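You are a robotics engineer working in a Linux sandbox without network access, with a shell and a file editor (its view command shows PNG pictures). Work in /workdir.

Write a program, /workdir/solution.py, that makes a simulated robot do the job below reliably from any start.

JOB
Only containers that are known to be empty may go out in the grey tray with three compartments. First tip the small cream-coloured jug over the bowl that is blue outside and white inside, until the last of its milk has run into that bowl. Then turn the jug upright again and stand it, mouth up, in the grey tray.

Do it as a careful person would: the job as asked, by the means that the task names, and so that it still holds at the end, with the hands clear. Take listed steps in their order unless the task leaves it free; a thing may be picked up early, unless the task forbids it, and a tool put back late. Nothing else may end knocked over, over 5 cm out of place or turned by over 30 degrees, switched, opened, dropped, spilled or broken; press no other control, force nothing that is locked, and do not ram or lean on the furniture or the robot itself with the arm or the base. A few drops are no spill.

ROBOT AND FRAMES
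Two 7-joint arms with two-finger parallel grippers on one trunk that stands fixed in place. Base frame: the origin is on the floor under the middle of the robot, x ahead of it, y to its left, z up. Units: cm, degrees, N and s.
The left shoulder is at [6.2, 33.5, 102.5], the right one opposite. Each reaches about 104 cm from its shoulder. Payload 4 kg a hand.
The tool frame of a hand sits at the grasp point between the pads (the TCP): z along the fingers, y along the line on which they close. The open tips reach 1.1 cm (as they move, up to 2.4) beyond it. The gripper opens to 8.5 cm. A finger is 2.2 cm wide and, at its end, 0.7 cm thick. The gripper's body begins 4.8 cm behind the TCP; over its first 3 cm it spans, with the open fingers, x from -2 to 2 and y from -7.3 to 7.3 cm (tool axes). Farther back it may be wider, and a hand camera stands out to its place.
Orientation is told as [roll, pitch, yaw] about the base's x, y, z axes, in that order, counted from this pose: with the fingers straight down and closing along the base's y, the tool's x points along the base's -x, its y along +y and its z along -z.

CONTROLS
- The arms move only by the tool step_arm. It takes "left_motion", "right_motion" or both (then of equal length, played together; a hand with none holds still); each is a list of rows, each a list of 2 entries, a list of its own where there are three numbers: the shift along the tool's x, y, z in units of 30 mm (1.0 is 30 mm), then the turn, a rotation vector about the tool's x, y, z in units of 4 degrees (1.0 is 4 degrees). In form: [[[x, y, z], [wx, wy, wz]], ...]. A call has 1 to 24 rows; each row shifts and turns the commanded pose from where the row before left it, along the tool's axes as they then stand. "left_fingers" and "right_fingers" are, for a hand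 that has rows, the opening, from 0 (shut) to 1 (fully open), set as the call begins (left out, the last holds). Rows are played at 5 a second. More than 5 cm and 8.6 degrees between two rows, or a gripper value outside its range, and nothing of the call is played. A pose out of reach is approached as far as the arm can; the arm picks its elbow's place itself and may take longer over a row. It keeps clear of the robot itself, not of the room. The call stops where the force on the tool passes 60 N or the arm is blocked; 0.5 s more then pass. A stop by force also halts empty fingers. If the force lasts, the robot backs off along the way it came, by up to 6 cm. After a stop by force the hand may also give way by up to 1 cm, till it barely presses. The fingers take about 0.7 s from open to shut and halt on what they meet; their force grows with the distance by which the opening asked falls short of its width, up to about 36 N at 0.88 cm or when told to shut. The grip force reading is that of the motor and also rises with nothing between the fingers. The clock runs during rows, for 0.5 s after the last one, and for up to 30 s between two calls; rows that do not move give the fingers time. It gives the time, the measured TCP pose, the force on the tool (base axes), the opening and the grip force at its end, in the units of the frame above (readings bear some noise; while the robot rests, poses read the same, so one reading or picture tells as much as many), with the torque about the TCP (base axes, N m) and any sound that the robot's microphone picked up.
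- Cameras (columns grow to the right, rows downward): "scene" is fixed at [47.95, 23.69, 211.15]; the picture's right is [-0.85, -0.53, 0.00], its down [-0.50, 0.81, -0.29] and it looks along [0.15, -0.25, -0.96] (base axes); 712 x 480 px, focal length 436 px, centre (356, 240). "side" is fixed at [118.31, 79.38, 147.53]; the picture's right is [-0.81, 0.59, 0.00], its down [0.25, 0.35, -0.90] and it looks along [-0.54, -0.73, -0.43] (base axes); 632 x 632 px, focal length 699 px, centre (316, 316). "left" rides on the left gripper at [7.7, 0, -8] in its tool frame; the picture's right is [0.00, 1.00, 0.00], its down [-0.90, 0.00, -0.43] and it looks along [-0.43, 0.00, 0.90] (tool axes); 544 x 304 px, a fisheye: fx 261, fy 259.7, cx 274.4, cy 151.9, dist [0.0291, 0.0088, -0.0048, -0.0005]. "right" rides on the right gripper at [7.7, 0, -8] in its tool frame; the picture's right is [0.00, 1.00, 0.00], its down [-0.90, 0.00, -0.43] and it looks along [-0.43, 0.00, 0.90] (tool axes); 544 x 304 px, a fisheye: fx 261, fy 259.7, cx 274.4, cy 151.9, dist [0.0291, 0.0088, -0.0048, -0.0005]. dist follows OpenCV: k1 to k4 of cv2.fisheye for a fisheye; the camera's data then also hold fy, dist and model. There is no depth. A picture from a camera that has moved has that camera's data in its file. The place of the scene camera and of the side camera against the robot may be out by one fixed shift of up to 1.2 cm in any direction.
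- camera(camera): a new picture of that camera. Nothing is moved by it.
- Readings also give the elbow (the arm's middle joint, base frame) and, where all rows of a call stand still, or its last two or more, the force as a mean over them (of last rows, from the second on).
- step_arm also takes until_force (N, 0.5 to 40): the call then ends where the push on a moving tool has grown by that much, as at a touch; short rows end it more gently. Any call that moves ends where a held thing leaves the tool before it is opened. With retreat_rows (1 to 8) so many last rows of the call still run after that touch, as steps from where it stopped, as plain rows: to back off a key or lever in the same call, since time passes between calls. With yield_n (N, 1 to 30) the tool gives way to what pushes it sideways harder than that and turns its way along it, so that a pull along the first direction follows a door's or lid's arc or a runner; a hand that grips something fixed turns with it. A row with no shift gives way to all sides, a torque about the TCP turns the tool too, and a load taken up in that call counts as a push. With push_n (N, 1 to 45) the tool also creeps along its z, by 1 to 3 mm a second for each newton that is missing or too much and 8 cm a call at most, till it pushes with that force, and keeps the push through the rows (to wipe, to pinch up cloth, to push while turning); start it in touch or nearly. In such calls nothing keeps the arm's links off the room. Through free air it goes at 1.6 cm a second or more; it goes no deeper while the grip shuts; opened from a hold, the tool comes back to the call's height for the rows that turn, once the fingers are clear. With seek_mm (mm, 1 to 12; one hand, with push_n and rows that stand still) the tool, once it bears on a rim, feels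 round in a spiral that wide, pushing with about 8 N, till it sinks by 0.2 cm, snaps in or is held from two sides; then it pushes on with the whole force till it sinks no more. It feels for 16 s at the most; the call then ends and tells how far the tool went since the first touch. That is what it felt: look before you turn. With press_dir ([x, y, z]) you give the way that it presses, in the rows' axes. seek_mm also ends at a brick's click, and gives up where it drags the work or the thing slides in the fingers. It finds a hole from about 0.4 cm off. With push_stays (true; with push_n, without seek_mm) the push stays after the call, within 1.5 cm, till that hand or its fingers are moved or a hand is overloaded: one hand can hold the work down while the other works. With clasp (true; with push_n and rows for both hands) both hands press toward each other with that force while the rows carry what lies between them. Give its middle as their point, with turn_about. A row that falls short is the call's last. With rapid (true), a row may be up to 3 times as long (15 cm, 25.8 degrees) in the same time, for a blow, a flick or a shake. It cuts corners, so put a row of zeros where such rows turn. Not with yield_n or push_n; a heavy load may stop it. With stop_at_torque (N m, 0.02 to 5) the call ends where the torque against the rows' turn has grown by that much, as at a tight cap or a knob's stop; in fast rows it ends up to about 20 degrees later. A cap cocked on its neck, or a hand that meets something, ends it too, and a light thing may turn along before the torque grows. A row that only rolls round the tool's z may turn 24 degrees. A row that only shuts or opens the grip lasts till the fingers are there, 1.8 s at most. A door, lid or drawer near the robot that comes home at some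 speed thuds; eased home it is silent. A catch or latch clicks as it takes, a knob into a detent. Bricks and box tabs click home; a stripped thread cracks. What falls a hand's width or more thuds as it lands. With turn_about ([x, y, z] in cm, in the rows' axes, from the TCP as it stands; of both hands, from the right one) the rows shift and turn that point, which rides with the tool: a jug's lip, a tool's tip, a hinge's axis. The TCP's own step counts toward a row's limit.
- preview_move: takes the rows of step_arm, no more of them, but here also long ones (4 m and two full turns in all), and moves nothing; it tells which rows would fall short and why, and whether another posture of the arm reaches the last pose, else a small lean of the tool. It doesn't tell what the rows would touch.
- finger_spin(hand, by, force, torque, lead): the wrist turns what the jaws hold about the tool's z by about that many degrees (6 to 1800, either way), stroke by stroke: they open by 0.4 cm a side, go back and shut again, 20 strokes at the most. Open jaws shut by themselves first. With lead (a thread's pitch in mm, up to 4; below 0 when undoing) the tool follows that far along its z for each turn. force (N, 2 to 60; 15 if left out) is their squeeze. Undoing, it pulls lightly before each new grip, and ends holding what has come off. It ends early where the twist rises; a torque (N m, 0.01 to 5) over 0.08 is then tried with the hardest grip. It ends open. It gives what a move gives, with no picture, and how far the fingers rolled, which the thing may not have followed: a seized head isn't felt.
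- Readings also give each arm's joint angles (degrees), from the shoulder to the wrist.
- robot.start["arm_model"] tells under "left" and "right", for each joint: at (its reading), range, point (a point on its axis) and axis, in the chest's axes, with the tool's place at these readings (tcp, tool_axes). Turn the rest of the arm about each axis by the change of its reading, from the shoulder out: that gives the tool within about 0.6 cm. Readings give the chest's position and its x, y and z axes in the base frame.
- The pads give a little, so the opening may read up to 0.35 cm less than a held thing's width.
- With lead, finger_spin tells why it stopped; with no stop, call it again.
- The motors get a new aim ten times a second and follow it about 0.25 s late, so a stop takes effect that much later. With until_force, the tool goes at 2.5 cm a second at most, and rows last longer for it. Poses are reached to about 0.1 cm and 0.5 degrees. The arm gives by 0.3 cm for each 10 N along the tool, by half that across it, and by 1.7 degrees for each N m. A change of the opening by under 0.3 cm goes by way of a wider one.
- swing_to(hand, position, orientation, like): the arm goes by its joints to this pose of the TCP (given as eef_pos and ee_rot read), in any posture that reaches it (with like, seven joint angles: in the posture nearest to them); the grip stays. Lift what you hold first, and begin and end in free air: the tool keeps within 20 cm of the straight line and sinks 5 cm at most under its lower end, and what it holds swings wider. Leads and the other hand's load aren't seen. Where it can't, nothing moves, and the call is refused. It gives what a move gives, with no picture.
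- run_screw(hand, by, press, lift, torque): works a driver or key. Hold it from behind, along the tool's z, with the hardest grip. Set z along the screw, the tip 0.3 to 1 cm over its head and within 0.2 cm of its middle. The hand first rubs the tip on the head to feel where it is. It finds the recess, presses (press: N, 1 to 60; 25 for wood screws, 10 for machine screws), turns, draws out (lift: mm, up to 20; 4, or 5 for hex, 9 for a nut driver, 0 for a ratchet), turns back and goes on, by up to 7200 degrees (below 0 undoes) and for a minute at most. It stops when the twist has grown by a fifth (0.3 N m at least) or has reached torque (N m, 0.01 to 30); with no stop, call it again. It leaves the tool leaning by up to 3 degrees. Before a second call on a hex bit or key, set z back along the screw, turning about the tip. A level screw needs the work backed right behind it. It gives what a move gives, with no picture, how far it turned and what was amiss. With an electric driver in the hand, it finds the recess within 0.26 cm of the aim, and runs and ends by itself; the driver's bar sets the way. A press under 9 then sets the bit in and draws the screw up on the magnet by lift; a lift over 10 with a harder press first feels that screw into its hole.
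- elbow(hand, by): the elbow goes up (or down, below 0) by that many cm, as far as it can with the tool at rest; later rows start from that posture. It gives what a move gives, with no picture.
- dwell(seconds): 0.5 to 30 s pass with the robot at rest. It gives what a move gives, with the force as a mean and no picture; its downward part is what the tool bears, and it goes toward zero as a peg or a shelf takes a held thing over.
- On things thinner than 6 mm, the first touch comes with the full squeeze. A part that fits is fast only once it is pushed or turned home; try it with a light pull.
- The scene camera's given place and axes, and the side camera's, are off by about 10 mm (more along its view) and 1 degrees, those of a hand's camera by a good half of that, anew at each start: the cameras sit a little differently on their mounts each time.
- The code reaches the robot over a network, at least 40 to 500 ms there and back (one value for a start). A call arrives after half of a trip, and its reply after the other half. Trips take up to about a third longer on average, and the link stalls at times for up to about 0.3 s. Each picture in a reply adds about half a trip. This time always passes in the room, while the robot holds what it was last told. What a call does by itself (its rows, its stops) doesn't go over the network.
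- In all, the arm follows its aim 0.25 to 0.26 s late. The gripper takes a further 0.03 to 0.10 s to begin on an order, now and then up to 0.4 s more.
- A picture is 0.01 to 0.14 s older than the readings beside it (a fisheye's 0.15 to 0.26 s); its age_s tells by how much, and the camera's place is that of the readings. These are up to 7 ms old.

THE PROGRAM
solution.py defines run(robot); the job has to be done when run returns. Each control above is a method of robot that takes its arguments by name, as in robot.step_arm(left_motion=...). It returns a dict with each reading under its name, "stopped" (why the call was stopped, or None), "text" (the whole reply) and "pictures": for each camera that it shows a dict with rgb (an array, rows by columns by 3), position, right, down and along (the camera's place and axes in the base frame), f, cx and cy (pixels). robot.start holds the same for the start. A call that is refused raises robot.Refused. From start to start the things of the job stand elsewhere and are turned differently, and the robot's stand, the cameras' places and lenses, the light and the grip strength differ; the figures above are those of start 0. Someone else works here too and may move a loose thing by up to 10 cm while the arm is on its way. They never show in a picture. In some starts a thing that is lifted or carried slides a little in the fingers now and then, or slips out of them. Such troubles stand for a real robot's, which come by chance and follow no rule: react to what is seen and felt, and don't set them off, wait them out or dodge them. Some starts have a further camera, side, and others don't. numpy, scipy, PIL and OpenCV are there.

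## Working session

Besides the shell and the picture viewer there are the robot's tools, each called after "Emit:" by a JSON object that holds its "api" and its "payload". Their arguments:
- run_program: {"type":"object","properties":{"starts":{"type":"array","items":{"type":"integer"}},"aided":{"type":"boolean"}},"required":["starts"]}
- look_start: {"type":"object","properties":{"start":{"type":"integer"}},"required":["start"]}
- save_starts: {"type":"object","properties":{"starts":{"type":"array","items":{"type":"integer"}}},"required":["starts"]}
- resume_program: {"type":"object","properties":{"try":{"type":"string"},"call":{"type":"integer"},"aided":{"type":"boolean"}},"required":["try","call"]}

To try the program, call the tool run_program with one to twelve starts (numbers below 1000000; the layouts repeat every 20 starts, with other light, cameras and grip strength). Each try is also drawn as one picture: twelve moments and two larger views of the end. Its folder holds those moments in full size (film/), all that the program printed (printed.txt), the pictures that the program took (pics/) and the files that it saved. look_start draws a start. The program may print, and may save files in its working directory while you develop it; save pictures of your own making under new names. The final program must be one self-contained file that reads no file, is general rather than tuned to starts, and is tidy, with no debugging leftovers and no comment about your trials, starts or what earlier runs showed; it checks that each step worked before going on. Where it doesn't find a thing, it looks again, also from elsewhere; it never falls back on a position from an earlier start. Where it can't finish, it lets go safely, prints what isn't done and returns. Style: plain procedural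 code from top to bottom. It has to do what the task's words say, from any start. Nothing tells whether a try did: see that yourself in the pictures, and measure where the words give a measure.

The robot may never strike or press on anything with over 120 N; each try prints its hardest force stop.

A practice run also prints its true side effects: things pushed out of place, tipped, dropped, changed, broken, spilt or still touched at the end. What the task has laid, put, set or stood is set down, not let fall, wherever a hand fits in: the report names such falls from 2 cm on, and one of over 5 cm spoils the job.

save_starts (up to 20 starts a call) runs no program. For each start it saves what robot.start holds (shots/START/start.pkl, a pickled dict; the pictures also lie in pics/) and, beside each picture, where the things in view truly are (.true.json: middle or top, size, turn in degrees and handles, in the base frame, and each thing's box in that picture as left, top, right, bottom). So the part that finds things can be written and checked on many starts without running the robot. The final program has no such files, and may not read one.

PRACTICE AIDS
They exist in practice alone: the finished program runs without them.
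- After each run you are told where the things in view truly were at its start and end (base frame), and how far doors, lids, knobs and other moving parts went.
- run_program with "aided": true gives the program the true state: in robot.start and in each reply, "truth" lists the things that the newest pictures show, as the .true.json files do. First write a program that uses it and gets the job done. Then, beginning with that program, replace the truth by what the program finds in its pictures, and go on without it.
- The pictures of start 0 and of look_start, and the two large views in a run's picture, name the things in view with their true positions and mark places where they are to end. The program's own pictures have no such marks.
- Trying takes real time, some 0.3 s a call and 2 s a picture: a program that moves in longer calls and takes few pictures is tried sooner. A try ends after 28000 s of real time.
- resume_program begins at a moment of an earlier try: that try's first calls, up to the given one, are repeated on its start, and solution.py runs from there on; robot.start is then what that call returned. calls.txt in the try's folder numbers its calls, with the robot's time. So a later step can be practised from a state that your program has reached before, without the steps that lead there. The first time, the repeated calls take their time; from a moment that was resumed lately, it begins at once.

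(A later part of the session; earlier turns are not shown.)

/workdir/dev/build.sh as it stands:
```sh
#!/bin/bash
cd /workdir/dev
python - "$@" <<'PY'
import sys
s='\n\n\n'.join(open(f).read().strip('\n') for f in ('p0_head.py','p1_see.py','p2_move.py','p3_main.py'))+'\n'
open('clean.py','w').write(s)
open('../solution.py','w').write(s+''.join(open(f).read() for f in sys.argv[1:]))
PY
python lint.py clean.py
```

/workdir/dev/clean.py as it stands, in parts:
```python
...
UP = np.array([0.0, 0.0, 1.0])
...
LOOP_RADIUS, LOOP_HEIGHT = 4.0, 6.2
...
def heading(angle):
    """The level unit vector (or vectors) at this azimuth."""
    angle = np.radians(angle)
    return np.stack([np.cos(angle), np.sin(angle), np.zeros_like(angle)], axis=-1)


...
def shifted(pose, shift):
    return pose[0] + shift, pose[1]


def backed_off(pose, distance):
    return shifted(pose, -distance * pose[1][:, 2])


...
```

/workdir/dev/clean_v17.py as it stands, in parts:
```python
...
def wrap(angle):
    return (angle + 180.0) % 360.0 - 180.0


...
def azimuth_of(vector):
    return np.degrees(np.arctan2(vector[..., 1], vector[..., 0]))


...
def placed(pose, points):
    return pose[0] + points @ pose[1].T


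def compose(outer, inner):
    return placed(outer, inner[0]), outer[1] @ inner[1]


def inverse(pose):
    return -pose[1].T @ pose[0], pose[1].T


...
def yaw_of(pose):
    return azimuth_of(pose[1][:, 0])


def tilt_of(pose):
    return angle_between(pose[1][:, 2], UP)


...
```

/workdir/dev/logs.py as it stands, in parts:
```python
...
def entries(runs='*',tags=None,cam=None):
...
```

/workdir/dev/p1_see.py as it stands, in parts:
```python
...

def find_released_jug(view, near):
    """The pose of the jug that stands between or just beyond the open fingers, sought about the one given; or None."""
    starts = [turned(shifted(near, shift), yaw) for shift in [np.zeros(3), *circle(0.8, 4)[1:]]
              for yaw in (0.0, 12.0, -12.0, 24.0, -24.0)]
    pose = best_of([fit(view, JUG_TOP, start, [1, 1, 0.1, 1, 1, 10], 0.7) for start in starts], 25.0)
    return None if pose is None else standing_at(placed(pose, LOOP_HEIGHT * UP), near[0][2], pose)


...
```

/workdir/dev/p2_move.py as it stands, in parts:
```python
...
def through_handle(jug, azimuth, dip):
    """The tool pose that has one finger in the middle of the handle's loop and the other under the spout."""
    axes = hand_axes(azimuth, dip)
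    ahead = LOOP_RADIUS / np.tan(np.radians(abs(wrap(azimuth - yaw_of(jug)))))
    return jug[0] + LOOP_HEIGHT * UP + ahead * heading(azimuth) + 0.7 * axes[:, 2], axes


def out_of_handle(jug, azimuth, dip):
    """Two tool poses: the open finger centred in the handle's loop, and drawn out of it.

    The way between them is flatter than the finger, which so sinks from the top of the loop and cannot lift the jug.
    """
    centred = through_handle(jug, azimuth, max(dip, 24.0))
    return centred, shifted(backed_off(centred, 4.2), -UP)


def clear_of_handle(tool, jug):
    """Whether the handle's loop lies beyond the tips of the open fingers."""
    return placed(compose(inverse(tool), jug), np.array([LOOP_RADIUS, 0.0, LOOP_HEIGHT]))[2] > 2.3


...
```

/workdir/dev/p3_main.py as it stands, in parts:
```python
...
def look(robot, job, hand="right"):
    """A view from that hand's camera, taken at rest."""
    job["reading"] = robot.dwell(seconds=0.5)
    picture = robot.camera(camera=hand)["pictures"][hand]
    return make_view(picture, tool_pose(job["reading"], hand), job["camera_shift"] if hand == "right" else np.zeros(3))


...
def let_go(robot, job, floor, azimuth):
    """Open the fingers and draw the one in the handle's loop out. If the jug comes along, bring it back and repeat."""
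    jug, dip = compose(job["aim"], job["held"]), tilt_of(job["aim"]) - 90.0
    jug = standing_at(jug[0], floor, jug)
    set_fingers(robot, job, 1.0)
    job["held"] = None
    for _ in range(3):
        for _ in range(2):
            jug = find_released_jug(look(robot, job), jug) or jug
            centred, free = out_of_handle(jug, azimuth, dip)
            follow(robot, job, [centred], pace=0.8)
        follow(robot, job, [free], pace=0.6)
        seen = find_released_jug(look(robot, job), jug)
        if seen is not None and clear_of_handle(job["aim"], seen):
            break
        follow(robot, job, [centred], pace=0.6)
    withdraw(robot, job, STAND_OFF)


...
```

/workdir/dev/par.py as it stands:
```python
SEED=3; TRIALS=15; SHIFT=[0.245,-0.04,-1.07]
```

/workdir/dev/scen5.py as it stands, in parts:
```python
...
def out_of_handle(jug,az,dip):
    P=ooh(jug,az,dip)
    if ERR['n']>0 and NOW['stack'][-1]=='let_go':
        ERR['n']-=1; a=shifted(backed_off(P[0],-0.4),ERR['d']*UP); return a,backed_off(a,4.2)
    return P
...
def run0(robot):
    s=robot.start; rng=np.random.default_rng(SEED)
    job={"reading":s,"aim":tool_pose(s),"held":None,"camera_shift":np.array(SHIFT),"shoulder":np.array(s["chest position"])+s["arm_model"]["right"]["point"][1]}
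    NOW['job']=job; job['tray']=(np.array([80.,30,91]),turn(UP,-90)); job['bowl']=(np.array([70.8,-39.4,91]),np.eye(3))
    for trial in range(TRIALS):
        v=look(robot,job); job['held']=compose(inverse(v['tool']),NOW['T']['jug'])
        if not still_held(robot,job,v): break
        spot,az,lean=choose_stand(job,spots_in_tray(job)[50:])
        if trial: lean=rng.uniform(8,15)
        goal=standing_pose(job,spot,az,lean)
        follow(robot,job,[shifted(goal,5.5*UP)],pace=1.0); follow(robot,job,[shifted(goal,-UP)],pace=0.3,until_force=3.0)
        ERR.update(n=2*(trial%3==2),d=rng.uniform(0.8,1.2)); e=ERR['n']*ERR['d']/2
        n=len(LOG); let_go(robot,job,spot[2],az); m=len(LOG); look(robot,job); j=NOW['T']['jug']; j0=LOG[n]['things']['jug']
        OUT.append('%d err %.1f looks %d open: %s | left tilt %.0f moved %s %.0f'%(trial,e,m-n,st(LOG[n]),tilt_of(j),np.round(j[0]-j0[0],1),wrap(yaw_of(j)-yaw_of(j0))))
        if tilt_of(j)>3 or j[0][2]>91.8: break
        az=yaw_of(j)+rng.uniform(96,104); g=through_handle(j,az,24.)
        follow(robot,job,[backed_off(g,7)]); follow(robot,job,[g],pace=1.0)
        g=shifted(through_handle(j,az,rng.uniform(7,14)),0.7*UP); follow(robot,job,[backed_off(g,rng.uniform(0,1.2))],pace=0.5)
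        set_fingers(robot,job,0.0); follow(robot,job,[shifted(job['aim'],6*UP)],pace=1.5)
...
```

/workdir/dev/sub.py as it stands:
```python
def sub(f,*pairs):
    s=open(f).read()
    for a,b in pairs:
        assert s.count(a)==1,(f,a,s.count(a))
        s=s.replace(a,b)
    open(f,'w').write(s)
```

```bash
cd /workdir/dev; cat > t_033.py <<'E'
import sys; from clean import *; from logs import *
L=list(entries(sys.argv[1]))
for i,l in enumerate(L):
    j=l['things'].get('jug')
    if j is None: continue
    h=compose(inverse(j),l['tool']); lp=placed(compose(inverse(l['tool']),j),np.array([4.0,0,6.2]))
    print(i,l['tag'][:6],'jug',np.round(j[0],1),'yaw %.0f tilt %.0f'%(yaw_of(j),tilt_of(j)),'tcp',np.round(h[0],1),'dip %.0f off %.0f'%(tilt_of(l['tool'])-90,wrap(azimuth_of(l['tool'][1][:,2])-yaw_of(j))),'loop',np.round(lp,1),'F',l['force'])
E
python t_033.py 033; cat ../runs/033_start58218/printed.txt | tail -20; diff <(sed -n '/^def let_go/,/^def set_down/p' clean_v17.py) /dev/null
```

```text
0 run jug [83.8 14.9 96.8] yaw -81 tilt 12 tcp [ 0.3 -0.5  7. ] dip 6 off 103 loop [-0.6  3.8 -0.4] F [0.5, 1.0, -2.8]
1 let_go jug [84.1 15.3 91.3] yaw -65 tilt 0 tcp [0.2 0.9 7.5] dip 5 off 87 loop [-1.1  3.9 -0.6] F [-0.3, 0.4, 0.1]
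2 let_go jug [84.1 15.3 91.3] yaw -65 tilt 0 tcp [0.3 1.  6. ] dip 24 off 87 loop [-0.1  3.7 -0.8] F [0.0, -0.4, 0.4]
3 let_go jug [84.1 15.3 91.3] yaw -65 tilt 0 tcp [ 0.1 -2.9  6.6] dip 24 off 87 loop [0.8 3.8 3. ] F [0.0, -0.5, 0.7]
4 run jug [84.1 15.3 91.3] yaw -65 tilt 0 tcp [ -0.4 -12.   20.7] dip 24 off 87 loop [-8.3  3.8 17. ] F [-0.1, 0.2, -0.2]
5 run jug [83.8 14.8 97. ] yaw -66 tilt 8 tcp [ 0.4 -0.9  7.1] dip 13 off 99 loop [-0.6  3.8  0.3] F [-0.6, -1.1, -2.4]
6 let_go jug [83.6 14.8 91.5] yaw -64 tilt 2 tcp [-0.2  0.3  7.4] dip 14 off 86 loop [-0.8  4.3  0.3] F [0.3, -0.8, -1.0]
7 let_go jug [83.9 14.8 91.3] yaw -62 tilt 0 tcp [0.1 0.8 6. ] dip 24 off 84 loop [-0.   4.  -0.5] F [0.0, -0.2, 0.1]
8 let_go jug [83.9 14.7 91.3] yaw -61 tilt 0 tcp [-0.2 -2.8  6.7] dip 24 off 83 loop [0.9 3.9 3.2] F [0.2, -0.3, 0.3]
9 run jug [83.9 14.7 91.3] yaw -61 tilt 0 tcp [ -1.3 -11.9  20.9] dip 24 off 83 loop [-8.3  3.9 17.3] F [-0.3, -0.4, 0.4]
10 run jug [84.5 15.1 97.1] yaw -59 tilt 4 tcp [ 0.5 -1.4  7.1] dip 8 off 98 loop [-0.6  3.7  1. ] F [0.6, 0.7, -1.9]
11 let_go jug [81.7 15.1 91.4] yaw -59 tilt 0 tcp [-0.1 -0.4  7.6] dip 18 off 82 loop [-0.8  4.   1.4] F [-0.2, -0.8, -0.6]
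12 let_go jug [82.4 15.4 91.3] yaw -58 tilt 0 tcp [0.2 0.8 6.8] dip 24 off 81 loop [-0.6  3.9  0.1] F [0.4, 0.4, -0.6]
13 let_go jug [83.1 15.7 91.4] yaw -57 tilt 0 tcp [-0.4 -2.8  8.4] dip 24 off 80 loop [-0.5  3.8  4.1] F [-0.1, -0.3, 0.7]
14 run jug [83.1 15.7 91.4] yaw -57 tilt 0 tcp [ -1.9 -11.6  22.5] dip 24 off 80 loop [-9.7  3.8 18.1] F [-0.6, -0.5, 0.6]
15 run jug [83.3 15.9 97.3] yaw -55 tilt 1 tcp [ 0.3 -1.1  6.9] dip 10 off 98 loop [-0.5  3.8  0.6] F [0.3, -0.9, -3.4]
16 let_go jug [82.3 15.3 91.4] yaw -49 tilt 0 tcp [-0.1  0.   7.5] dip 24 off 72 loop [-0.6  4.   1.7] F [-0.2, -0.7, -1.3]
17 let_go jug [83.2 15.6 91.4] yaw -51 tilt 0 tcp [0.3 0.9 5.8] dip 24 off 74 loop [ 0.4  3.8 -0.1] F [0.2, -0.9, 0.4]
18 let_go jug [84.2 15.7 91.4] yaw -52 tilt 0 tcp [-0.8 -2.7  6.6] dip 24 off 75 loop [1.2 3.9 3.7] F [-1.2, -0.5, -0.9]
19 run jug [84.2 15.7 91.4] yaw -52 tilt 0 tcp [ -3.1 -11.3  20.8] dip 24 off 75 loop [-8.   3.9 17.7] F [0.2, 0.0, -0.8]
20 run jug [84.3 16.  97.6] yaw -51 tilt 1 tcp [ 0.3 -0.9  6.9] dip 12 off 97 loop [-0.5  3.8  0.6] F [0.1, -0.9, -1.3]
21 let_go jug [81.9 15.2 91.4] yaw -53 tilt 0 tcp [-0.   0.2  7.3] dip 23 off 76 loop [-0.7  4.   1.1] F [0.3, 0.0, -0.1]
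22 let_go jug [82.6 15.5 91.3] yaw -56 tilt 0 tcp [0.4 1.  5.9] dip 24 off 79 loop [ 0.2  3.8 -0.3] F [0.3, 0.0, 0.0]
23 let_go jug [82.9 15.5 91.3] yaw -56 tilt 0 tcp [-0.3 -2.6  6.7] dip 24 off 79 loop [0.9 3.7 3.3] F [-0.1, 0.8, 0.7]
24 run jug [82.9 15.5 91.3] yaw -56 tilt 0 tcp [ -2.2 -11.5  20.8] dip 24 off 79 loop [-8.3  3.9 17.3] F [-0.7, -0.6, 0.1]
25 run jug [83.4 16.  97.1] yaw -55 tilt 3 tcp [ 0.5 -1.   7. ] dip 9 off 103 loop [-0.6  3.7  0.4] F [0.2, -0.1, -2.9]
26 let_go jug [76.5 15.4 91.4] yaw -69 tilt 0 tcp [-0.1  0.1  7.7] dip 24 off 74 loop [-0.7  4.   1.6] F [0.2, 0.2, -1.2]
27 let_go jug [77.7 15.4 91.3] yaw -62 tilt 0 tcp [0.4 0.8 7.2] dip 24 off 67 loop [-0.7  3.7  1. ] F [-0.3, 0.0, 4.5]
28 let_go jug [79.2 15.5 91.3] yaw -61 tilt 0 tcp [-1.1 -2.6  8.6] dip 24 off 66 loop [-0.4  3.6  5.1] F [0.6, 0.6, 0.5]
29 let_go jug [79.4 15.4 91.4] yaw -61 tilt 0 tcp [0.4 0.8 6.8] dip 24 off 66 loop [-0.2  3.6  0.9] F [-2.0, 0.0, 0.6]
30 let_go jug [80.8 15.5 91.3] yaw -64 tilt 0 tcp [0.3 0.9 6. ] dip 24 off 69 loop [0.3 3.7 0.4] F [-0.1, 0.1, -0.7]
31 let_go jug [82.  15.3 91.3] yaw -64 tilt 0 tcp [-1.1 -2.6  6.6] dip 24 off 69 loop [1.3 3.9 4. ] F [1.1, 0.9, 0.7]
32 run jug [82.  15.3 91.3] yaw -64 tilt 0 tcp [ -4.5 -11.1  20.5] dip 24 off 69 loop [-7.5  3.9 18.1] F [-0.4, -0.2, 0.1]
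33 run jug [82.  15.4 97.3] yaw -63 tilt 0 tcp [ 0.2 -0.1  6.6] dip 13 off 99 loop [-0.5  3.8 -0.4] F [0.5, -0.4, -2.5]
34 let_go jug [82.6 15.3 91.5] yaw -56 tilt 2 tcp [-0.1  0.9  6.9] dip 26 off 79 loop [-0.6  4.2  0.2] F [-0.6, -0.4, -1.0]
35 let_go jug [82.9 15.4 91.3] yaw -55 tilt 0 tcp [0.  0.8 6.9] dip 26 off 78 loop [-0.6  4.1  0.4] F [-2.7, -0.8, 7.9]
36 let_go jug [84.  15.8 91.3] yaw -67 tilt 0 tcp [ 0.3 -3.3  5.9] dip 27 off 89 loop [1.7 3.6 2.8] F [-0.2, 0.4, 0.4]
37 run jug [84.  15.8 91.3] yaw -67 tilt 0 tcp [ -0.1 -12.3  20.5] dip 27 off 89 loop [-7.3  3.9 17.5] F [-0.4, -0.3, -0.1]
38 run jug [84.2 16.2 97.5] yaw -64 tilt 1 tcp [ 0.3 -1.2  7. ] dip 12 off 94 loop [-0.5  3.8  1.1] F [0.0, -0.4, -3.4]
39 let_go jug [82.  15.3 91.5] yaw -56 tilt 1 tcp [-0.2  0.   7.3] dip 22 off 79 loop [-0.6  4.2  1.1] F [-0.5, -0.1, -0.4]
40 let_go jug [82.2 15.3 91.3] yaw -55 tilt 0 tcp [0.2 0.9 6.1] dip 24 off 78 loop [ 0.1  3.9 -0.1] F [-0.2, 1.0, 0.6]
41 let_go jug [82.6 15.4 91.3] yaw -56 tilt 0 tcp [-0.5 -2.7  6.7] dip 24 off 79 loop [1.  3.8 3.5] F [-0.4, -0.4, 0.2]
42 run jug [82.6 15.4 91.3] yaw -56 tilt 0 tcp [ -2.1 -11.6  20.8] dip 24 off 79 loop [-8.1  3.7 17.5] F [0.5, -0.7, 0.0]
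43 run jug [82.7 15.6 97.4] yaw -55 tilt 0 tcp [ 0.3 -0.9  6.8] dip 13 off 97 loop [-0.5  3.8  0.5] F [-0.1, 0.0, -2.4]
44 let_go jug [82.2 15.3 91.5] yaw -56 tilt 1 tcp [-0.2  0.   7.2] dip 23 off 79 loop [-0.5  4.2  1.1] F [0.3, -0.2, -1.0]
45 let_go jug [83.  15.4 91.3] yaw -48 tilt 0 tcp [0.2 0.8 6.9] dip 24 off 71 loop [-0.5  3.8  0.7] F [0.0, 0.0, -0.6]
46 let_go jug [84.2 15.5 91.3] yaw -57 tilt 0 tcp [-0.7 -2.5  8.7] dip 24 off 80 loop [-1.   4.2  4. ] F [-0.1, -0.1, -0.1]
47 run jug [84.2 15.5 91.3] yaw -57 tilt 0 tcp [ -2.2 -11.4  22.6] dip 24 off 80 loop [-9.9  4.2 18. ] F [0.0, 0.3, -0.6]
48 run jug [84.4 15.9 97.3] yaw -56 tilt 0 tcp [ 0.4 -1.3  6.9] dip 12 off 100 loop [-0.5  3.8  0.8] F [0.6, -0.2, -2.6]
49 let_go jug [82.3 15.3 91.4] yaw -51 tilt 0 tcp [-0.4 -0.3  7.5] dip 24 off 74 loop [-0.5  4.2  1.9] F [0.5, 0.1, -0.8]
50 let_go jug [83.1 15.5 91.3] yaw -53 tilt 0 tcp [0.3 0.9 6. ] dip 24 off 76 loop [ 0.2  3.8 -0. ] F [0.1, -0.1, 0.7]
51 let_go jug [83.9 15.7 91.3] yaw -56 tilt 0 tcp [-0.5 -2.7  6.7] dip 24 off 79 loop [1.  3.9 3.4] F [-0.2, 0.4, 0.5]
52 run jug [83.9 15.7 91.3] yaw -56 tilt 0 tcp [ -2.3 -11.8  20.7] dip 24 off 79 loop [-7.9  4.  17.6] F [0.7, 0.8, -1.5]
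53 run jug [84.4 15.8 97. ] yaw -55 tilt 4 tcp [ 0.5 -1.4  7.2] dip 8 off 102 loop [-0.6  3.7  0.8] F [-0.9, -0.7, -2.0]
54 let_go jug [82.  15.2 91.5] yaw -60 tilt 1 tcp [-0.  -0.1  7.7] dip 20 off 83 loop [-0.8  4.1  1.1] F [-0.3, 0.6, -0.9]
55 let_go jug [82.  15.1 91.3] yaw -58 tilt 0 tcp [0.3 0.9 6. ] dip 24 off 81 loop [ 0.1  3.8 -0.4] F [-0.8, 0.5, 0.2]
56 let_go jug [82.3 15.3 91.3] yaw -57 tilt 0 tcp [-0.3 -2.8  6.7] dip 24 off 80 loop [1.  3.7 3.4] F [0.2, -0.6, -0.1]
57 run jug [82.3 15.3 91.3] yaw -57 tilt 0 tcp [ -2.1 -11.8  20.9] dip 24 off 80 loop [-8.1  3.9 17.6] F [-0.2, -0.1, -0.4]
58 run jug [82.4 15.6 97.2] yaw -56 tilt 0 tcp [ 0.2 -0.4  6.8] dip 12 off 96 loop [-0.5  3.8  0.1] F [-0.4, 0.0, -1.4]
59 let_go jug [82.6 15.4 91.4] yaw -52 tilt 1 tcp [-0.   0.5  7.3] dip 27 off 75 loop [-0.6  4.   0.9] F [-0.1, -0.3, -0.7]
60 let_go jug [83.6 15.8 91.4] yaw -47 tilt 0 tcp [0.2 0.9 7. ] dip 27 off 70 loop [-0.6  3.9  0.8] F [-0.7, -0.6, 3.2]
61 let_go jug [85.2 16.3 91.4] yaw -47 tilt 0 tcp [-1.  -2.7  8.5] dip 27 off 69 loop [-0.2  3.8  4.9] F [0.5, -0.1, 0.1]
62 let_go jug [85.2 16.3 91.4] yaw -48 tilt 1 tcp [0.1 0.8 6.6] dip 27 off 70 loop [-0.2  3.9  0.7] F [-0.1, -0.6, 0.5]
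63 let_go jug [86.4 16.5 91.4] yaw -50 tilt 0 tcp [0.2 0.8 5.9] dip 27 off 72 loop [0.4 3.9 0.2] F [-0.9, 1.1, 0.9]
64 let_go jug [87.4 16.8 91.4] yaw -53 tilt 0 tcp [-0.7 -2.8  6.7] dip 27 off 75 loop [1.3 3.9 3.7] F [-0.2, -0.6, 0.7]
65 run jug [87.4 16.8 91.4] yaw -53 tilt 0 tcp [ -2.9 -11.3  21.5] dip 27 off 76 loop [-8.   3.9 18.2] F [-0.7, 0.2, 0.7]
66 run jug [87.9 17.1 97.3] yaw -52 tilt 4 tcp [ 0.6 -1.7  7.2] dip 10 off 99 loop [-0.5  3.7  1.2] F [0.7, 0.7, -2.1]
67 let_go jug [81.5 14.8 91.5] yaw -61 tilt 1 tcp [-0.2 -0.5  7.7] dip 19 off 84 loop [-0.8  4.2  1.4] F [-0.3, -0.4, -0.2]
68 let_go jug [81.8 14.9 91.3] yaw -58 tilt 0 tcp [0.2 0.9 6. ] dip 24 off 81 loop [ 0.1  3.9 -0.3] F [-0.1, -0.1, -0.2]
69 let_go jug [82.  15.  91.3] yaw -58 tilt 0 tcp [-0.2 -2.8  6.7] dip 24 off 81 loop [0.9 3.7 3.4] F [0.0, 0.8, 0.4]
70 run jug [82.  15.  91.3] yaw -58 tilt 0 tcp [ -1.5 -11.7  20.9] dip 24 off 81 loop [-8.3  3.6 17.3] F [0.5, -0.7, -0.7]
71 run jug [82.3 15.  97.1] yaw -57 tilt 3 tcp [ 0.5 -1.1  7.1] dip 13 off 101 loop [-0.6  3.7  0.5] F [0.1, -0.8, -2.4]
72 let_go jug [82.5 15.1 91.3] yaw -42 tilt 0 tcp [-0.2  0.3  7.8] dip 26 off 65 loop [-0.6  3.9  2.1] F [-0.1, 0.4, 0.1]
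73 let_go jug [82.5 15.1 91.3] yaw -42 tilt 0 tcp [-0.5 -1.6  6. ] dip 26 off 65 loop [1.6 3.4 2.9] F [0.2, -0.1, -0.6]
74 let_go jug [82.5 15.1 91.3] yaw -42 tilt 0 tcp [-2.1 -5.   6.9] dip 26 off 65 loop [2.5 3.3 6.7] F [0.0, 0.0, -0.4]
75 run jug [82.5 15.1 91.3] yaw -42 tilt 0 tcp [ -5.8 -13.1  21.2] dip 26 off 65 loop [-6.6  3.3 21. ] F [0.3, 0.2, 0.0]
76 run jug [82.2 14.5 97.2] yaw -42 tilt 8 tcp [ 0.7 -1.4  7.1] dip 8 off 103 loop [-0.6  3.6  0.7] F [-0.2, 0.1, -2.6]
77 let_go jug [81.8 14.9 91.4] yaw -59 tilt 2 tcp [-0.   0.1  7.8] dip 15 off 82 loop [-1.   4.1  0.8] F [-1.0, 0.2, -0.8]
78 let_go jug [82.4 15.4 91.4] yaw -52 tilt 1 tcp [0.3 0.9 6.8] dip 24 off 75 loop [-0.6  3.8  0.4] F [0.0, -0.4, 0.1]
79 let_go jug [83.  14.3 91.6] yaw -77 tilt 7 tcp [ 0.4 -2.2  8.1] dip 24 off 100 loop [-0.8  4.1  2. ] F [-0.1, 0.6, -1.1]
80 run jug [79.5  9.1 92.5] yaw -117 tilt 30 tcp [11.9 -8.8 17. ] dip 24 off 140 loop [-10.5   5.   11. ] F [-0.5, 0.7, -0.2]
MOVED jug [-3.5 -5.2  0.9] -40
0 err 0.0 looks 3 open: tilt 0 tcp [0.2 0.9 7.5] | left tilt 0 moved [0. 0. 0.] 0
1 err 0.0 looks 3 open: tilt 2 tcp [-0.2  0.3  7.4] | left tilt 0 moved [ 0.3 -0.  -0.2] 3
2 err 1.0 looks 3 open: tilt 0 tcp [-0.1 -0.4  7.6] | left tilt 0 moved [1.4 0.6 0. ] 2
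3 err 0.0 looks 3 open: tilt 0 tcp [-0.1  0.   7.5] | left tilt 0 moved [1.9 0.4 0. ] -3
4 err 0.0 looks 3 open: tilt 0 tcp [-0.   0.2  7.3] | left tilt 0 moved [ 1.   0.3 -0.1] -3
5 err 1.0 looks 6 open: tilt 0 tcp [-0.1  0.1  7.7] | left tilt 0 moved [ 5.5 -0.1 -0.1] 5
6 err 0.0 looks 3 open: tilt 2 tcp [-0.1  0.9  6.9] | left tilt 0 moved [ 1.5  0.6 -0.2] -11
7 err 0.0 looks 3 open: tilt 1 tcp [-0.2  0.   7.3] | left tilt 0 moved [ 0.6  0.1 -0.2] 0
8 err 1.1 looks 3 open: tilt 1 tcp [-0.2  0.   7.2] | left tilt 0 moved [ 2.   0.2 -0.2] -1
9 err 0.0 looks 3 open: tilt 0 tcp [-0.4 -0.3  7.5] | left tilt 0 moved [ 1.5  0.4 -0.1] -5
10 err 0.0 looks 3 open: tilt 1 tcp [-0.  -0.1  7.7] | left tilt 0 moved [ 0.3  0.  -0.2] 3
11 err 0.9 looks 6 open: tilt 1 tcp [-0.   0.5  7.3] | left tilt 0 moved [4.8 1.4 0. ] -1
12 err 0.0 looks 3 open: tilt 1 tcp [-0.2 -0.5  7.7] | left tilt 0 moved [ 0.6  0.2 -0.2] 3
13 err 0.0 looks 3 open: tilt 0 tcp [-0.2  0.3  7.8] | left tilt 0 moved [0. 0. 0.] 0
14 err 1.0 looks 3 open: tilt 2 tcp [-0.   0.1  7.8] | left tilt 30 moved [-2.3 -5.8  1.1] -58
1,12d0
< def let_go(robot, job, azimuth):
<     """Open the fingers, centre the one in the handle's loop and draw it out."""
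<     set_fingers(robot, job, 1.0)
<     view = look(robot, job)
<     jug = compose(view["tool"], find_held_jug(view, job["held"]) or job["held"])
<     jug = placed(jug, LOOP_HEIGHT * UP) - LOOP_HEIGHT * UP, turn(UP, yaw_of(jug))
<     job["held"] = None
<     follow(robot, job, [through_handle(jug, azimuth, max(tilt_of(job["aim"]) - 90.0, 22.0))], pace=0.8)
<     withdraw(robot, job, STAND_OFF)
< 
< 
< def set_down(robot, job, spots_for):
```

```bash
cd /workdir/dev; python - <<'E'
from sub import sub
sub('p2_move.py',('''    """Two tool poses: the open finger centred in the handle's loop, and drawn out of it.
''','''    """Two tool poses: the open finger centred in the handle's loop, with the palm off the jug, and drawn out of it.
'''),('''    centred = through_handle(jug, azimuth, max(dip, 24.0))
    return centred, shifted(backed_off(centred, 4.2), -UP)
''','''    centred = through_handle(jug, azimuth, max(dip, 24.0))
    too_deep = max((centred[0] - jug[0]) @ heading(azimuth) - 0.3, 0.0)
    return backed_off(centred, too_deep), shifted(backed_off(centred, 5.0), -1.1 * UP)
'''),("[LOOP_RADIUS, 0.0, LOOP_HEIGHT]))[2] > 2.3","[LOOP_RADIUS, 0.0, LOOP_HEIGHT]))[2] > 3.1"))
sub('scen5.py',("a=shifted(backed_off(P[0],-0.4),ERR['d']*UP); return a,backed_off(a,4.2)","return shifted(P[0],ERR['d']*UP),shifted(P[1],(ERR['d']+0.8)*UP)"))
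E
bash build.sh shadow.py scen5.py par.py
```

```text
undefined: [] unused: []
long lines: [] lines 1035
```

Emit:
{"api": "resume_program", "payload": {"try": "020_start58218", "call": 65, "aided": true}}

```text
start 58218: the program ran to its end; ended at 524 s after 222 calls; force stops 0; side effects: milk jug tipped; picture: runs/034_start58218/film.png
truly, at the start (base frame, cm): milk jug middle [78.0, -20.3, 96.0], turned -11.0 degrees; clean cereal bowl middle [70.8, -39.4, 94.4], turned 106.0 degrees; cutlery tray middle [80.0, 30.0, 93.2], turned -90.0 degrees
truly, at the end (base frame, cm): milk jug middle [74.0, 12.7, 96.9], turned -83.0 degrees; clean cereal bowl middle [70.8, -39.4, 94.4], turned 106.0 degrees; cutlery tray middle [79.8, 29.9, 93.2], turned -90.0 degrees; used spoon middle [97.5, 31.0, 91.9], turned -93.0 degrees; used fork middle [103.5, 30.0, 92.1], turned -86.0 degrees; cutlery drawer middle [90.1, 10.3, 75.1], slid to 0.0 (shut 0.0, open 42.0)
truly, parts that move: cutlery drawer slides from 0 (shut) to 420 (open) mm: 0 at the start, 0 to 0 on the way, 0 at the end; bowl drawer slides from 0 (shut) to 420 (open) mm: 0 at the start, 0 to 0 on the way, 0 at the end
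MOVED jug [-4.1 -2.3  1.9] 3
0 err 0.0 looks 3 open: tilt 0 tcp [0.1 1.  7.5] | left tilt 0 moved [0. 0. 0.] 0
1 err 0.0 looks 3 open: tilt 1 tcp [0.1 0.3 7.6] | left tilt 0 moved [-0.  -0.  -0.1] 0
2 err 1.0 looks 6 open: tilt 0 tcp [-0.1 -0.4  7.6] | left tilt 0 moved [ 0.3 -0.8 -0.1] 18
3 err 0.0 looks 3 open: tilt 0 tcp [-0.4 -0.   7.8] | left tilt 0 moved [0. 0. 0.] 0
4 err 0.0 looks 3 open: tilt 1 tcp [-0.1  0.   7.5] | left tilt 0 moved [-0.  -0.1 -0.1] 1
5 err 1.0 looks 6 open: tilt 2 tcp [0.  0.3 7.6] | left tilt 0 moved [ 0.  -1.1 -0.1] 12
6 err 0.0 looks 3 open: tilt 1 tcp [0.  0.6 7.2] | left tilt 0 moved [-0.   0.2 -0.2] -0
7 err 0.0 looks 3 open: tilt 3 tcp [-0.2 -0.4  7.7] | left tilt 0 moved [ 0.1  0.3 -0.2] 3
8 err 1.1 looks 3 open: tilt 2 tcp [-0.2  0.3  7.2] | left tilt 76 moved [-4.5 -5.1  2.3] -23
```

```bash
cd /workdir/dev; python t_033.py 034 | tail -32; tail -12 ../runs/034_start58218/notes.txt
```

```text
19 let_go jug [82.5 15.1 91.3] yaw -44 tilt 0 tcp [-0.4 -0.   7.8] dip 24 off 67 loop [-0.6  4.   2.2] F [0.7, 0.4, 0.1]
20 let_go jug [82.5 15.1 91.3] yaw -44 tilt 0 tcp [0.5 0.4 6.9] dip 24 off 67 loop [-0.2  3.4  1.2] F [0.0, 0.1, 0.3]
21 let_go jug [82.5 15.1 91.3] yaw -44 tilt 0 tcp [-0.6 -2.   7. ] dip 24 off 67 loop [0.8 3.4 3.7] F [1.0, 0.0, -1.1]
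22 run jug [82.5 15.1 91.3] yaw -44 tilt 0 tcp [ -4.  -10.4  21.1] dip 24 off 67 loop [-8.4  3.3 17.7] F [0.2, -0.2, 0.9]
23 run jug [82.7 15.6 97.1] yaw -42 tilt 2 tcp [ 0.3 -1.2  7. ] dip 12 off 96 loop [-0.5  3.8  0.9] F [-0.5, 1.0, -1.9]
24 let_go jug [82.1 15.4 91.4] yaw -55 tilt 1 tcp [-0.1  0.   7.5] dip 22 off 78 loop [-0.7  4.1  1.3] F [1.0, -0.1, -1.7]
25 let_go jug [82.1 15.3 91.3] yaw -54 tilt 0 tcp [0.1 0.3 6.5] dip 24 off 77 loop [0.  3.8 0.7] F [0.7, 0.9, 0.4]
26 let_go jug [82.1 15.3 91.3] yaw -54 tilt 0 tcp [-0.4 -2.9  6.9] dip 24 off 77 loop [0.9 3.7 3.8] F [-0.8, 0.9, -1.0]
27 run jug [82.1 15.3 91.3] yaw -54 tilt 0 tcp [ -2.7 -11.9  21. ] dip 24 off 77 loop [-8.1  3.8 18.1] F [-0.1, -0.5, -0.5]
28 run jug [82.6 15.6 97. ] yaw -53 tilt 4 tcp [ 0.4 -0.9  7. ] dip 9 off 103 loop [-0.6  3.7  0.3] F [1.1, 0.1, -2.6]
29 let_go jug [76.4 15.  91.4] yaw -73 tilt 2 tcp [0.  0.3 7.6] dip 24 off 78 loop [-0.7  4.1  1. ] F [0.1, -1.1, -0.8]
30 let_go jug [76.5 14.9 91.4] yaw -70 tilt 1 tcp [0.1 0.4 7.4] dip 24 off 75 loop [-0.7  3.9  1.1] F [-0.7, -0.3, -2.0]
31 let_go jug [75.2 13.3 91.8] yaw -98 tilt 11 tcp [ 0.4 -2.1  8.3] dip 24 off 103 loop [-0.9  4.3  1.6] F [-1.0, 1.0, 0.0]
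32 let_go jug [76.7 13.9 91.5] yaw -61 tilt 4 tcp [-0.3  0.8  7.4] dip 24 off 66 loop [-0.4  4.3  1.4] F [0.6, 0.7, -0.5]
33 let_go jug [76.4 13.8 91.3] yaw -61 tilt 0 tcp [-0.1  0.5  6.8] dip 24 off 66 loop [-0.   3.9  1.3] F [-1.0, 0.4, -0.5]
34 let_go jug [76.4 13.8 91.3] yaw -61 tilt 0 tcp [-0.9 -2.   6.9] dip 24 off 66 loop [0.9 3.6 3.8] F [-0.2, -0.2, -0.4]
35 run jug [76.4 13.8 91.3] yaw -61 tilt 0 tcp [ -4.5 -10.3  20.9] dip 24 off 66 loop [-8.1  3.5 17.8] F [-0.3, 0.8, 0.2]
36 run jug [76.8 14.1 97.2] yaw -58 tilt 2 tcp [ 0.2 -0.4  6.8] dip 12 off 97 loop [-0.5  3.8  0.1] F [-0.5, 0.1, -2.4]
37 let_go jug [82.4 15.2 91.5] yaw -56 tilt 1 tcp [0.  0.6 7.2] dip 26 off 79 loop [-0.6  4.   0.6] F [-1.0, -1.0, -0.6]
38 let_go jug [82.4 15.4 91.3] yaw -56 tilt 0 tcp [0.2 0.4 6.5] dip 26 off 79 loop [-0.1  3.8  0.4] F [0.5, 0.0, 0.4]
39 let_go jug [82.4 15.4 91.3] yaw -56 tilt 0 tcp [-0.5 -3.   7.1] dip 26 off 79 loop [0.9 3.8 3.8] F [-0.4, -0.2, -1.0]
40 run jug [82.4 15.4 91.3] yaw -56 tilt 0 tcp [ -2.2 -11.9  21.3] dip 26 off 79 loop [-8.   3.9 18.1] F [0.2, 0.5, 0.5]
41 run jug [82.3 15.6 97.2] yaw -55 tilt 2 tcp [ 0.3 -1.1  7. ] dip 12 off 96 loop [-0.5  3.8  0.9] F [-0.9, -0.2, -2.7]
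42 let_go jug [82.3 15.1 91.5] yaw -61 tilt 3 tcp [-0.2 -0.4  7.7] dip 21 off 84 loop [-0.7  4.2  1.2] F [0.1, -0.4, -0.8]
43 let_go jug [82.3 15.4 91.3] yaw -58 tilt 0 tcp [0.1 0.4 6.2] dip 24 off 81 loop [0.1 3.9 0.2] F [0.4, 0.1, 0.3]
44 let_go jug [82.3 15.4 91.3] yaw -58 tilt 0 tcp [-0.5 -3.3  7. ] dip 24 off 81 loop [1.  3.9 3.9] F [-0.2, 0.0, -0.3]
45 run jug [82.3 15.4 91.3] yaw -58 tilt 0 tcp [ -1.8 -12.4  21.3] dip 24 off 81 loop [-8.2  3.8 18.2] F [-0.1, 0.1, -0.6]
46 run jug [82.3 15.6 97.4] yaw -57 tilt 0 tcp [ 0.2 -0.8  6.8] dip 12 off 97 loop [-0.5  3.9  0.4] F [0.2, 0.6, -2.0]
47 let_go jug [82.1 15.2 91.5] yaw -60 tilt 2 tcp [-0.2  0.3  7.2] dip 22 off 83 loop [-0.7  4.2  0.5] F [-0.5, 0.7, -1.0]
48 let_go jug [82.2 15.2 91.5] yaw -56 tilt 1 tcp [0.1 0.2 7.3] dip 24 off 79 loop [-0.8  3.9  1. ] F [0.9, 0.3, -0.3]
49 let_go jug [81.7 12.5 91.9] yaw -86 tilt 14 tcp [ 0.4 -2.2  8.5] dip 24 off 109 loop [-0.8  4.5  1.3] F [-0.2, -1.1, -0.2]
50 run jug [77.6 10.1 93.8] yaw -83 tilt 76 tcp [19.  -0.2 10. ] dip 24 off 106 loop [-12.5  -1.3   9. ] F [0.2, -1.0, 0.1]
  SHORT [-0.1  0.1  0.9] 0 [  15   95 -115   62  -21  -65  126]
> let_go
 47 right t=507 w=8.51 g=0 q=[  15   95 -115   62  -21  -65  126] ez=99 fz=-1.00
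    find_released_jug 60/-99/44 err [-0.17 -0.13] -1
 48 right t=511 w=8.51 g=0 q=[  15   94 -115   61  -24  -65  128] ez=100 fz=-0.30
    find_released_jug 48/-99/30 err [-0.07 -0.13] 0
 49 right t=517 w=8.51 g=0 q=[  12   94 -115   70  -24  -71  126] ez=101 fz=-0.20
MOVED jug [-0.5 -2.7  0.4] -30
    find_released_jug 28/-99/23 err [0.5  2.11] 23
< let_go None
 50 right t=524 w=8.51 g=0 q=[  11   81 -122   80  -34  -89  127] ez=109 fz=0.10
MOVED jug [-4.1 -2.3  1.9] 3
```

```bash
cd /workdir/dev; python - <<'E'
from sub import sub
sub('p1_see.py',("def find_released_jug(view, near):","def find_released_jug(view, near, least):"),("for start in starts], 25.0)\n    return None if pose is None else standing_at","for start in starts], least)\n    return None if pose is None else standing_at"))
sub('p3_main.py',("jug = find_released_jug(look(robot, job), jug) or jug","jug = find_released_jug(look(robot, job), jug, 25.0) or jug"),("seen = find_released_jug(look(robot, job), jug)\n","seen = find_released_jug(look(robot, job), jug, 40.0)\n"))
E
echo "SEED=5; TRIALS=18; SHIFT=[0.245,-0.04,-1.07]" > par.py
sed -i 's/trial%3==2/trial%2==1/' scen5.py
bash build.sh shadow.py scen5.py par.py; grep -h find_released ../runs/034*/notes.txt | awk '{print $2}' | tr '\n' ' '
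```

```text
undefined: [] unused: []
long lines: [] lines 1035
71/-99/50 56/-99/40 69/-99/43 66/-99/41 44/-99/26 64/-99/37 68/-99/45 48/-99/32 22/-99/16 50/-99/35 52/-99/33 53/-99/29 51/-99/34 45/-99/23 56/-99/32 66/-99/32 46/-99/26 63/-99/38 52/-99/38 49/-99/30 24/-99/13 53/-99/24 52/-99/34 54/-99/37 53/-99/37 50/-99/33 65/-99/45 70/-99/42 44/-99/27 66/-99/38 60/-99/44 48/-99/30 28/-99/23 
```

Emit:
{"api": "resume_program", "payload": {"try": "020_start58218", "call": 65, "aided": true}}

```text
start 58218: the program ran to its end; ended at 964 s after 494 calls; force stops 0; side effects: milk jug is still touched; picture: runs/035_start58218/film.png
truly, at the start (base frame, cm): milk jug middle [78.0, -20.3, 96.0], turned -11.0 degrees; clean cereal bowl middle [70.8, -39.4, 94.4], turned 106.0 degrees; cutlery tray middle [80.0, 30.0, 93.2], turned -90.0 degrees
truly, at the end (base frame, cm): milk jug middle [84.4, 12.9, 102.1], turned -45.0 degrees; clean cereal bowl middle [70.8, -39.4, 94.4], turned 106.0 degrees; cutlery tray middle [80.5, 30.8, 93.2], turned -89.0 degrees; used spoon middle [97.5, 31.0, 91.9], turned -93.0 degrees; used fork middle [103.5, 30.0, 92.1], turned -86.0 degrees; cutlery drawer middle [90.1, 10.3, 75.1], slid to 0.0 (shut 0.0, open 42.0); used pizza plate middle [115.0, 3.0, 92.2], turned -90.0 degrees; used side plate middle [119.0, 30.0, 92.0], turned -90.0 degrees; serving spoon middle [103.5, 49.0, 92.1], turned -2.0 degrees
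truly, parts that move: cutlery drawer slides from 0 (shut) to 420 (open) mm: 0 at the start, 0 to 0 on the way, 0 at the end; bowl drawer slides from 0 (shut) to 420 (open) mm: 0 at the start, 0 to 0 on the way, 0 at the end
  SHORT [-2.6 -3.6  1.9] 0 [ -7  84 -95  64 -90 -31 176]
0 err 0.0 looks 3 open: tilt 0 tcp [0.  1.2 7.4] | left tilt 0 moved [ 0.  -0.1 -0.1] 0
1 err 1.0 looks 6 open: tilt 2 tcp [-0.2  0.2  7. ] | left tilt 0 moved [ 0.4 -0.4 -0.2] 15
2 err 0.0 looks 3 open: tilt 2 tcp [0.1 0.5 7.6] | left tilt 0 moved [-0.   0.  -0.1] 1
3 err 1.1 looks 3 open: tilt 0 tcp [-0.3 -0.3  8. ] | left tilt 0 moved [ 0.2 -0.4  0. ] -2
4 err 0.0 looks 3 open: tilt 3 tcp [-0.  -0.6  7.7] | left tilt 0 moved [-0.1  0.3 -0.2] 3
5 err 1.1 looks 6 open: tilt 2 tcp [-0.1  0.7  7. ] | left tilt 0 moved [ 0.5 -0.8 -0.3] 17
6 err 0.0 looks 3 open: tilt 0 tcp [-0.2 -0.5  7.6] | left tilt 0 moved [ 0.  -0.  -0.1] 2
7 err 0.9 looks 6 open: tilt 0 tcp [-0.1  0.5  7.1] | left tilt 0 moved [ 0.5 -1.  -0.1] 13
8 err 0.0 looks 3 open: tilt 2 tcp [-0.1  0.3  7.6] | left tilt 0 moved [ 0.1  0.1 -0.1] 1
9 err 1.0 looks 6 open: tilt 0 tcp [-0.   0.3  7.8] | left tilt 0 moved [ 0.6 -0.5 -0.1] 13
10 err 0.0 looks 3 open: tilt 2 tcp [0.  0.9 7.4] | left tilt 0 moved [ 0.1  0.2 -0.3] 0
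11 err 1.2 looks 6 open: tilt 0 tcp [-0.2 -0.5  7.8] | left tilt 0 moved [ 1.3 -0.5 -0.1] 18
12 err 0.0 looks 3 open: tilt 1 tcp [-0.   0.3  7.7] | left tilt 0 moved [ 0.   0.  -0.1] 1
13 err 1.1 looks 6 open: tilt 3 tcp [-0.2 -0.   7.4] | left tilt 0 moved [ 0.7 -1.3 -0.2] 22
14 err 0.0 looks 3 open: tilt 0 tcp [ 0.  -0.4  7.5] | left tilt 0 moved [0. 0. 0.] 0
15 err 1.2 looks 6 open: tilt 1 tcp [-0.1  0.1  7.7] | left tilt 0 moved [ 1.5 -1.3 -0.2] 17
16 err 0.0 looks 3 open: tilt 2 tcp [-0.2 -0.5  7.4] | left tilt 0 moved [ 0.  -0.  -0.2] 4
17 err 1.2 looks 6 open: tilt 3 tcp [-0.1  0.1  7.5] | left tilt 0 moved [ 0.5 -1.3 -0.2] 16
```

```bash
cd /workdir/dev; bash build.sh; cp clean.py clean_v18.py; cmp clean.py ../solution.py && echo same; cat t_fin.py
```

```text
undefined: [] unused: []
long lines: [] lines 1035
same
import sys,glob,cv2,numpy as np,json
from logs import sheet
P=[];E=[];N=[]
for d in sorted(sum((glob.glob(f'/workdir/runs/{r}*') for r in sys.argv[1].split(',')),[])):
    js=sorted(glob.glob(d+'/pics/*right.json'))[1:]
    j=max(js,key=lambda j:abs(json.load(open(j))['right'][2])+json.load(open(j))['down'][2])
    P.append(cv2.imread(j.replace('.json','.png'))[...,::-1]); N.append(d.split('/')[-1])
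    E.append(cv2.imread(d+'/film.png')[600:,640:,::-1][20:290])
sheet(P,4,names=N,scale=0.65,out='/tmp/b.png'); sheet(E,3,names=N,scale=0.72,out='/tmp/a.png')
```

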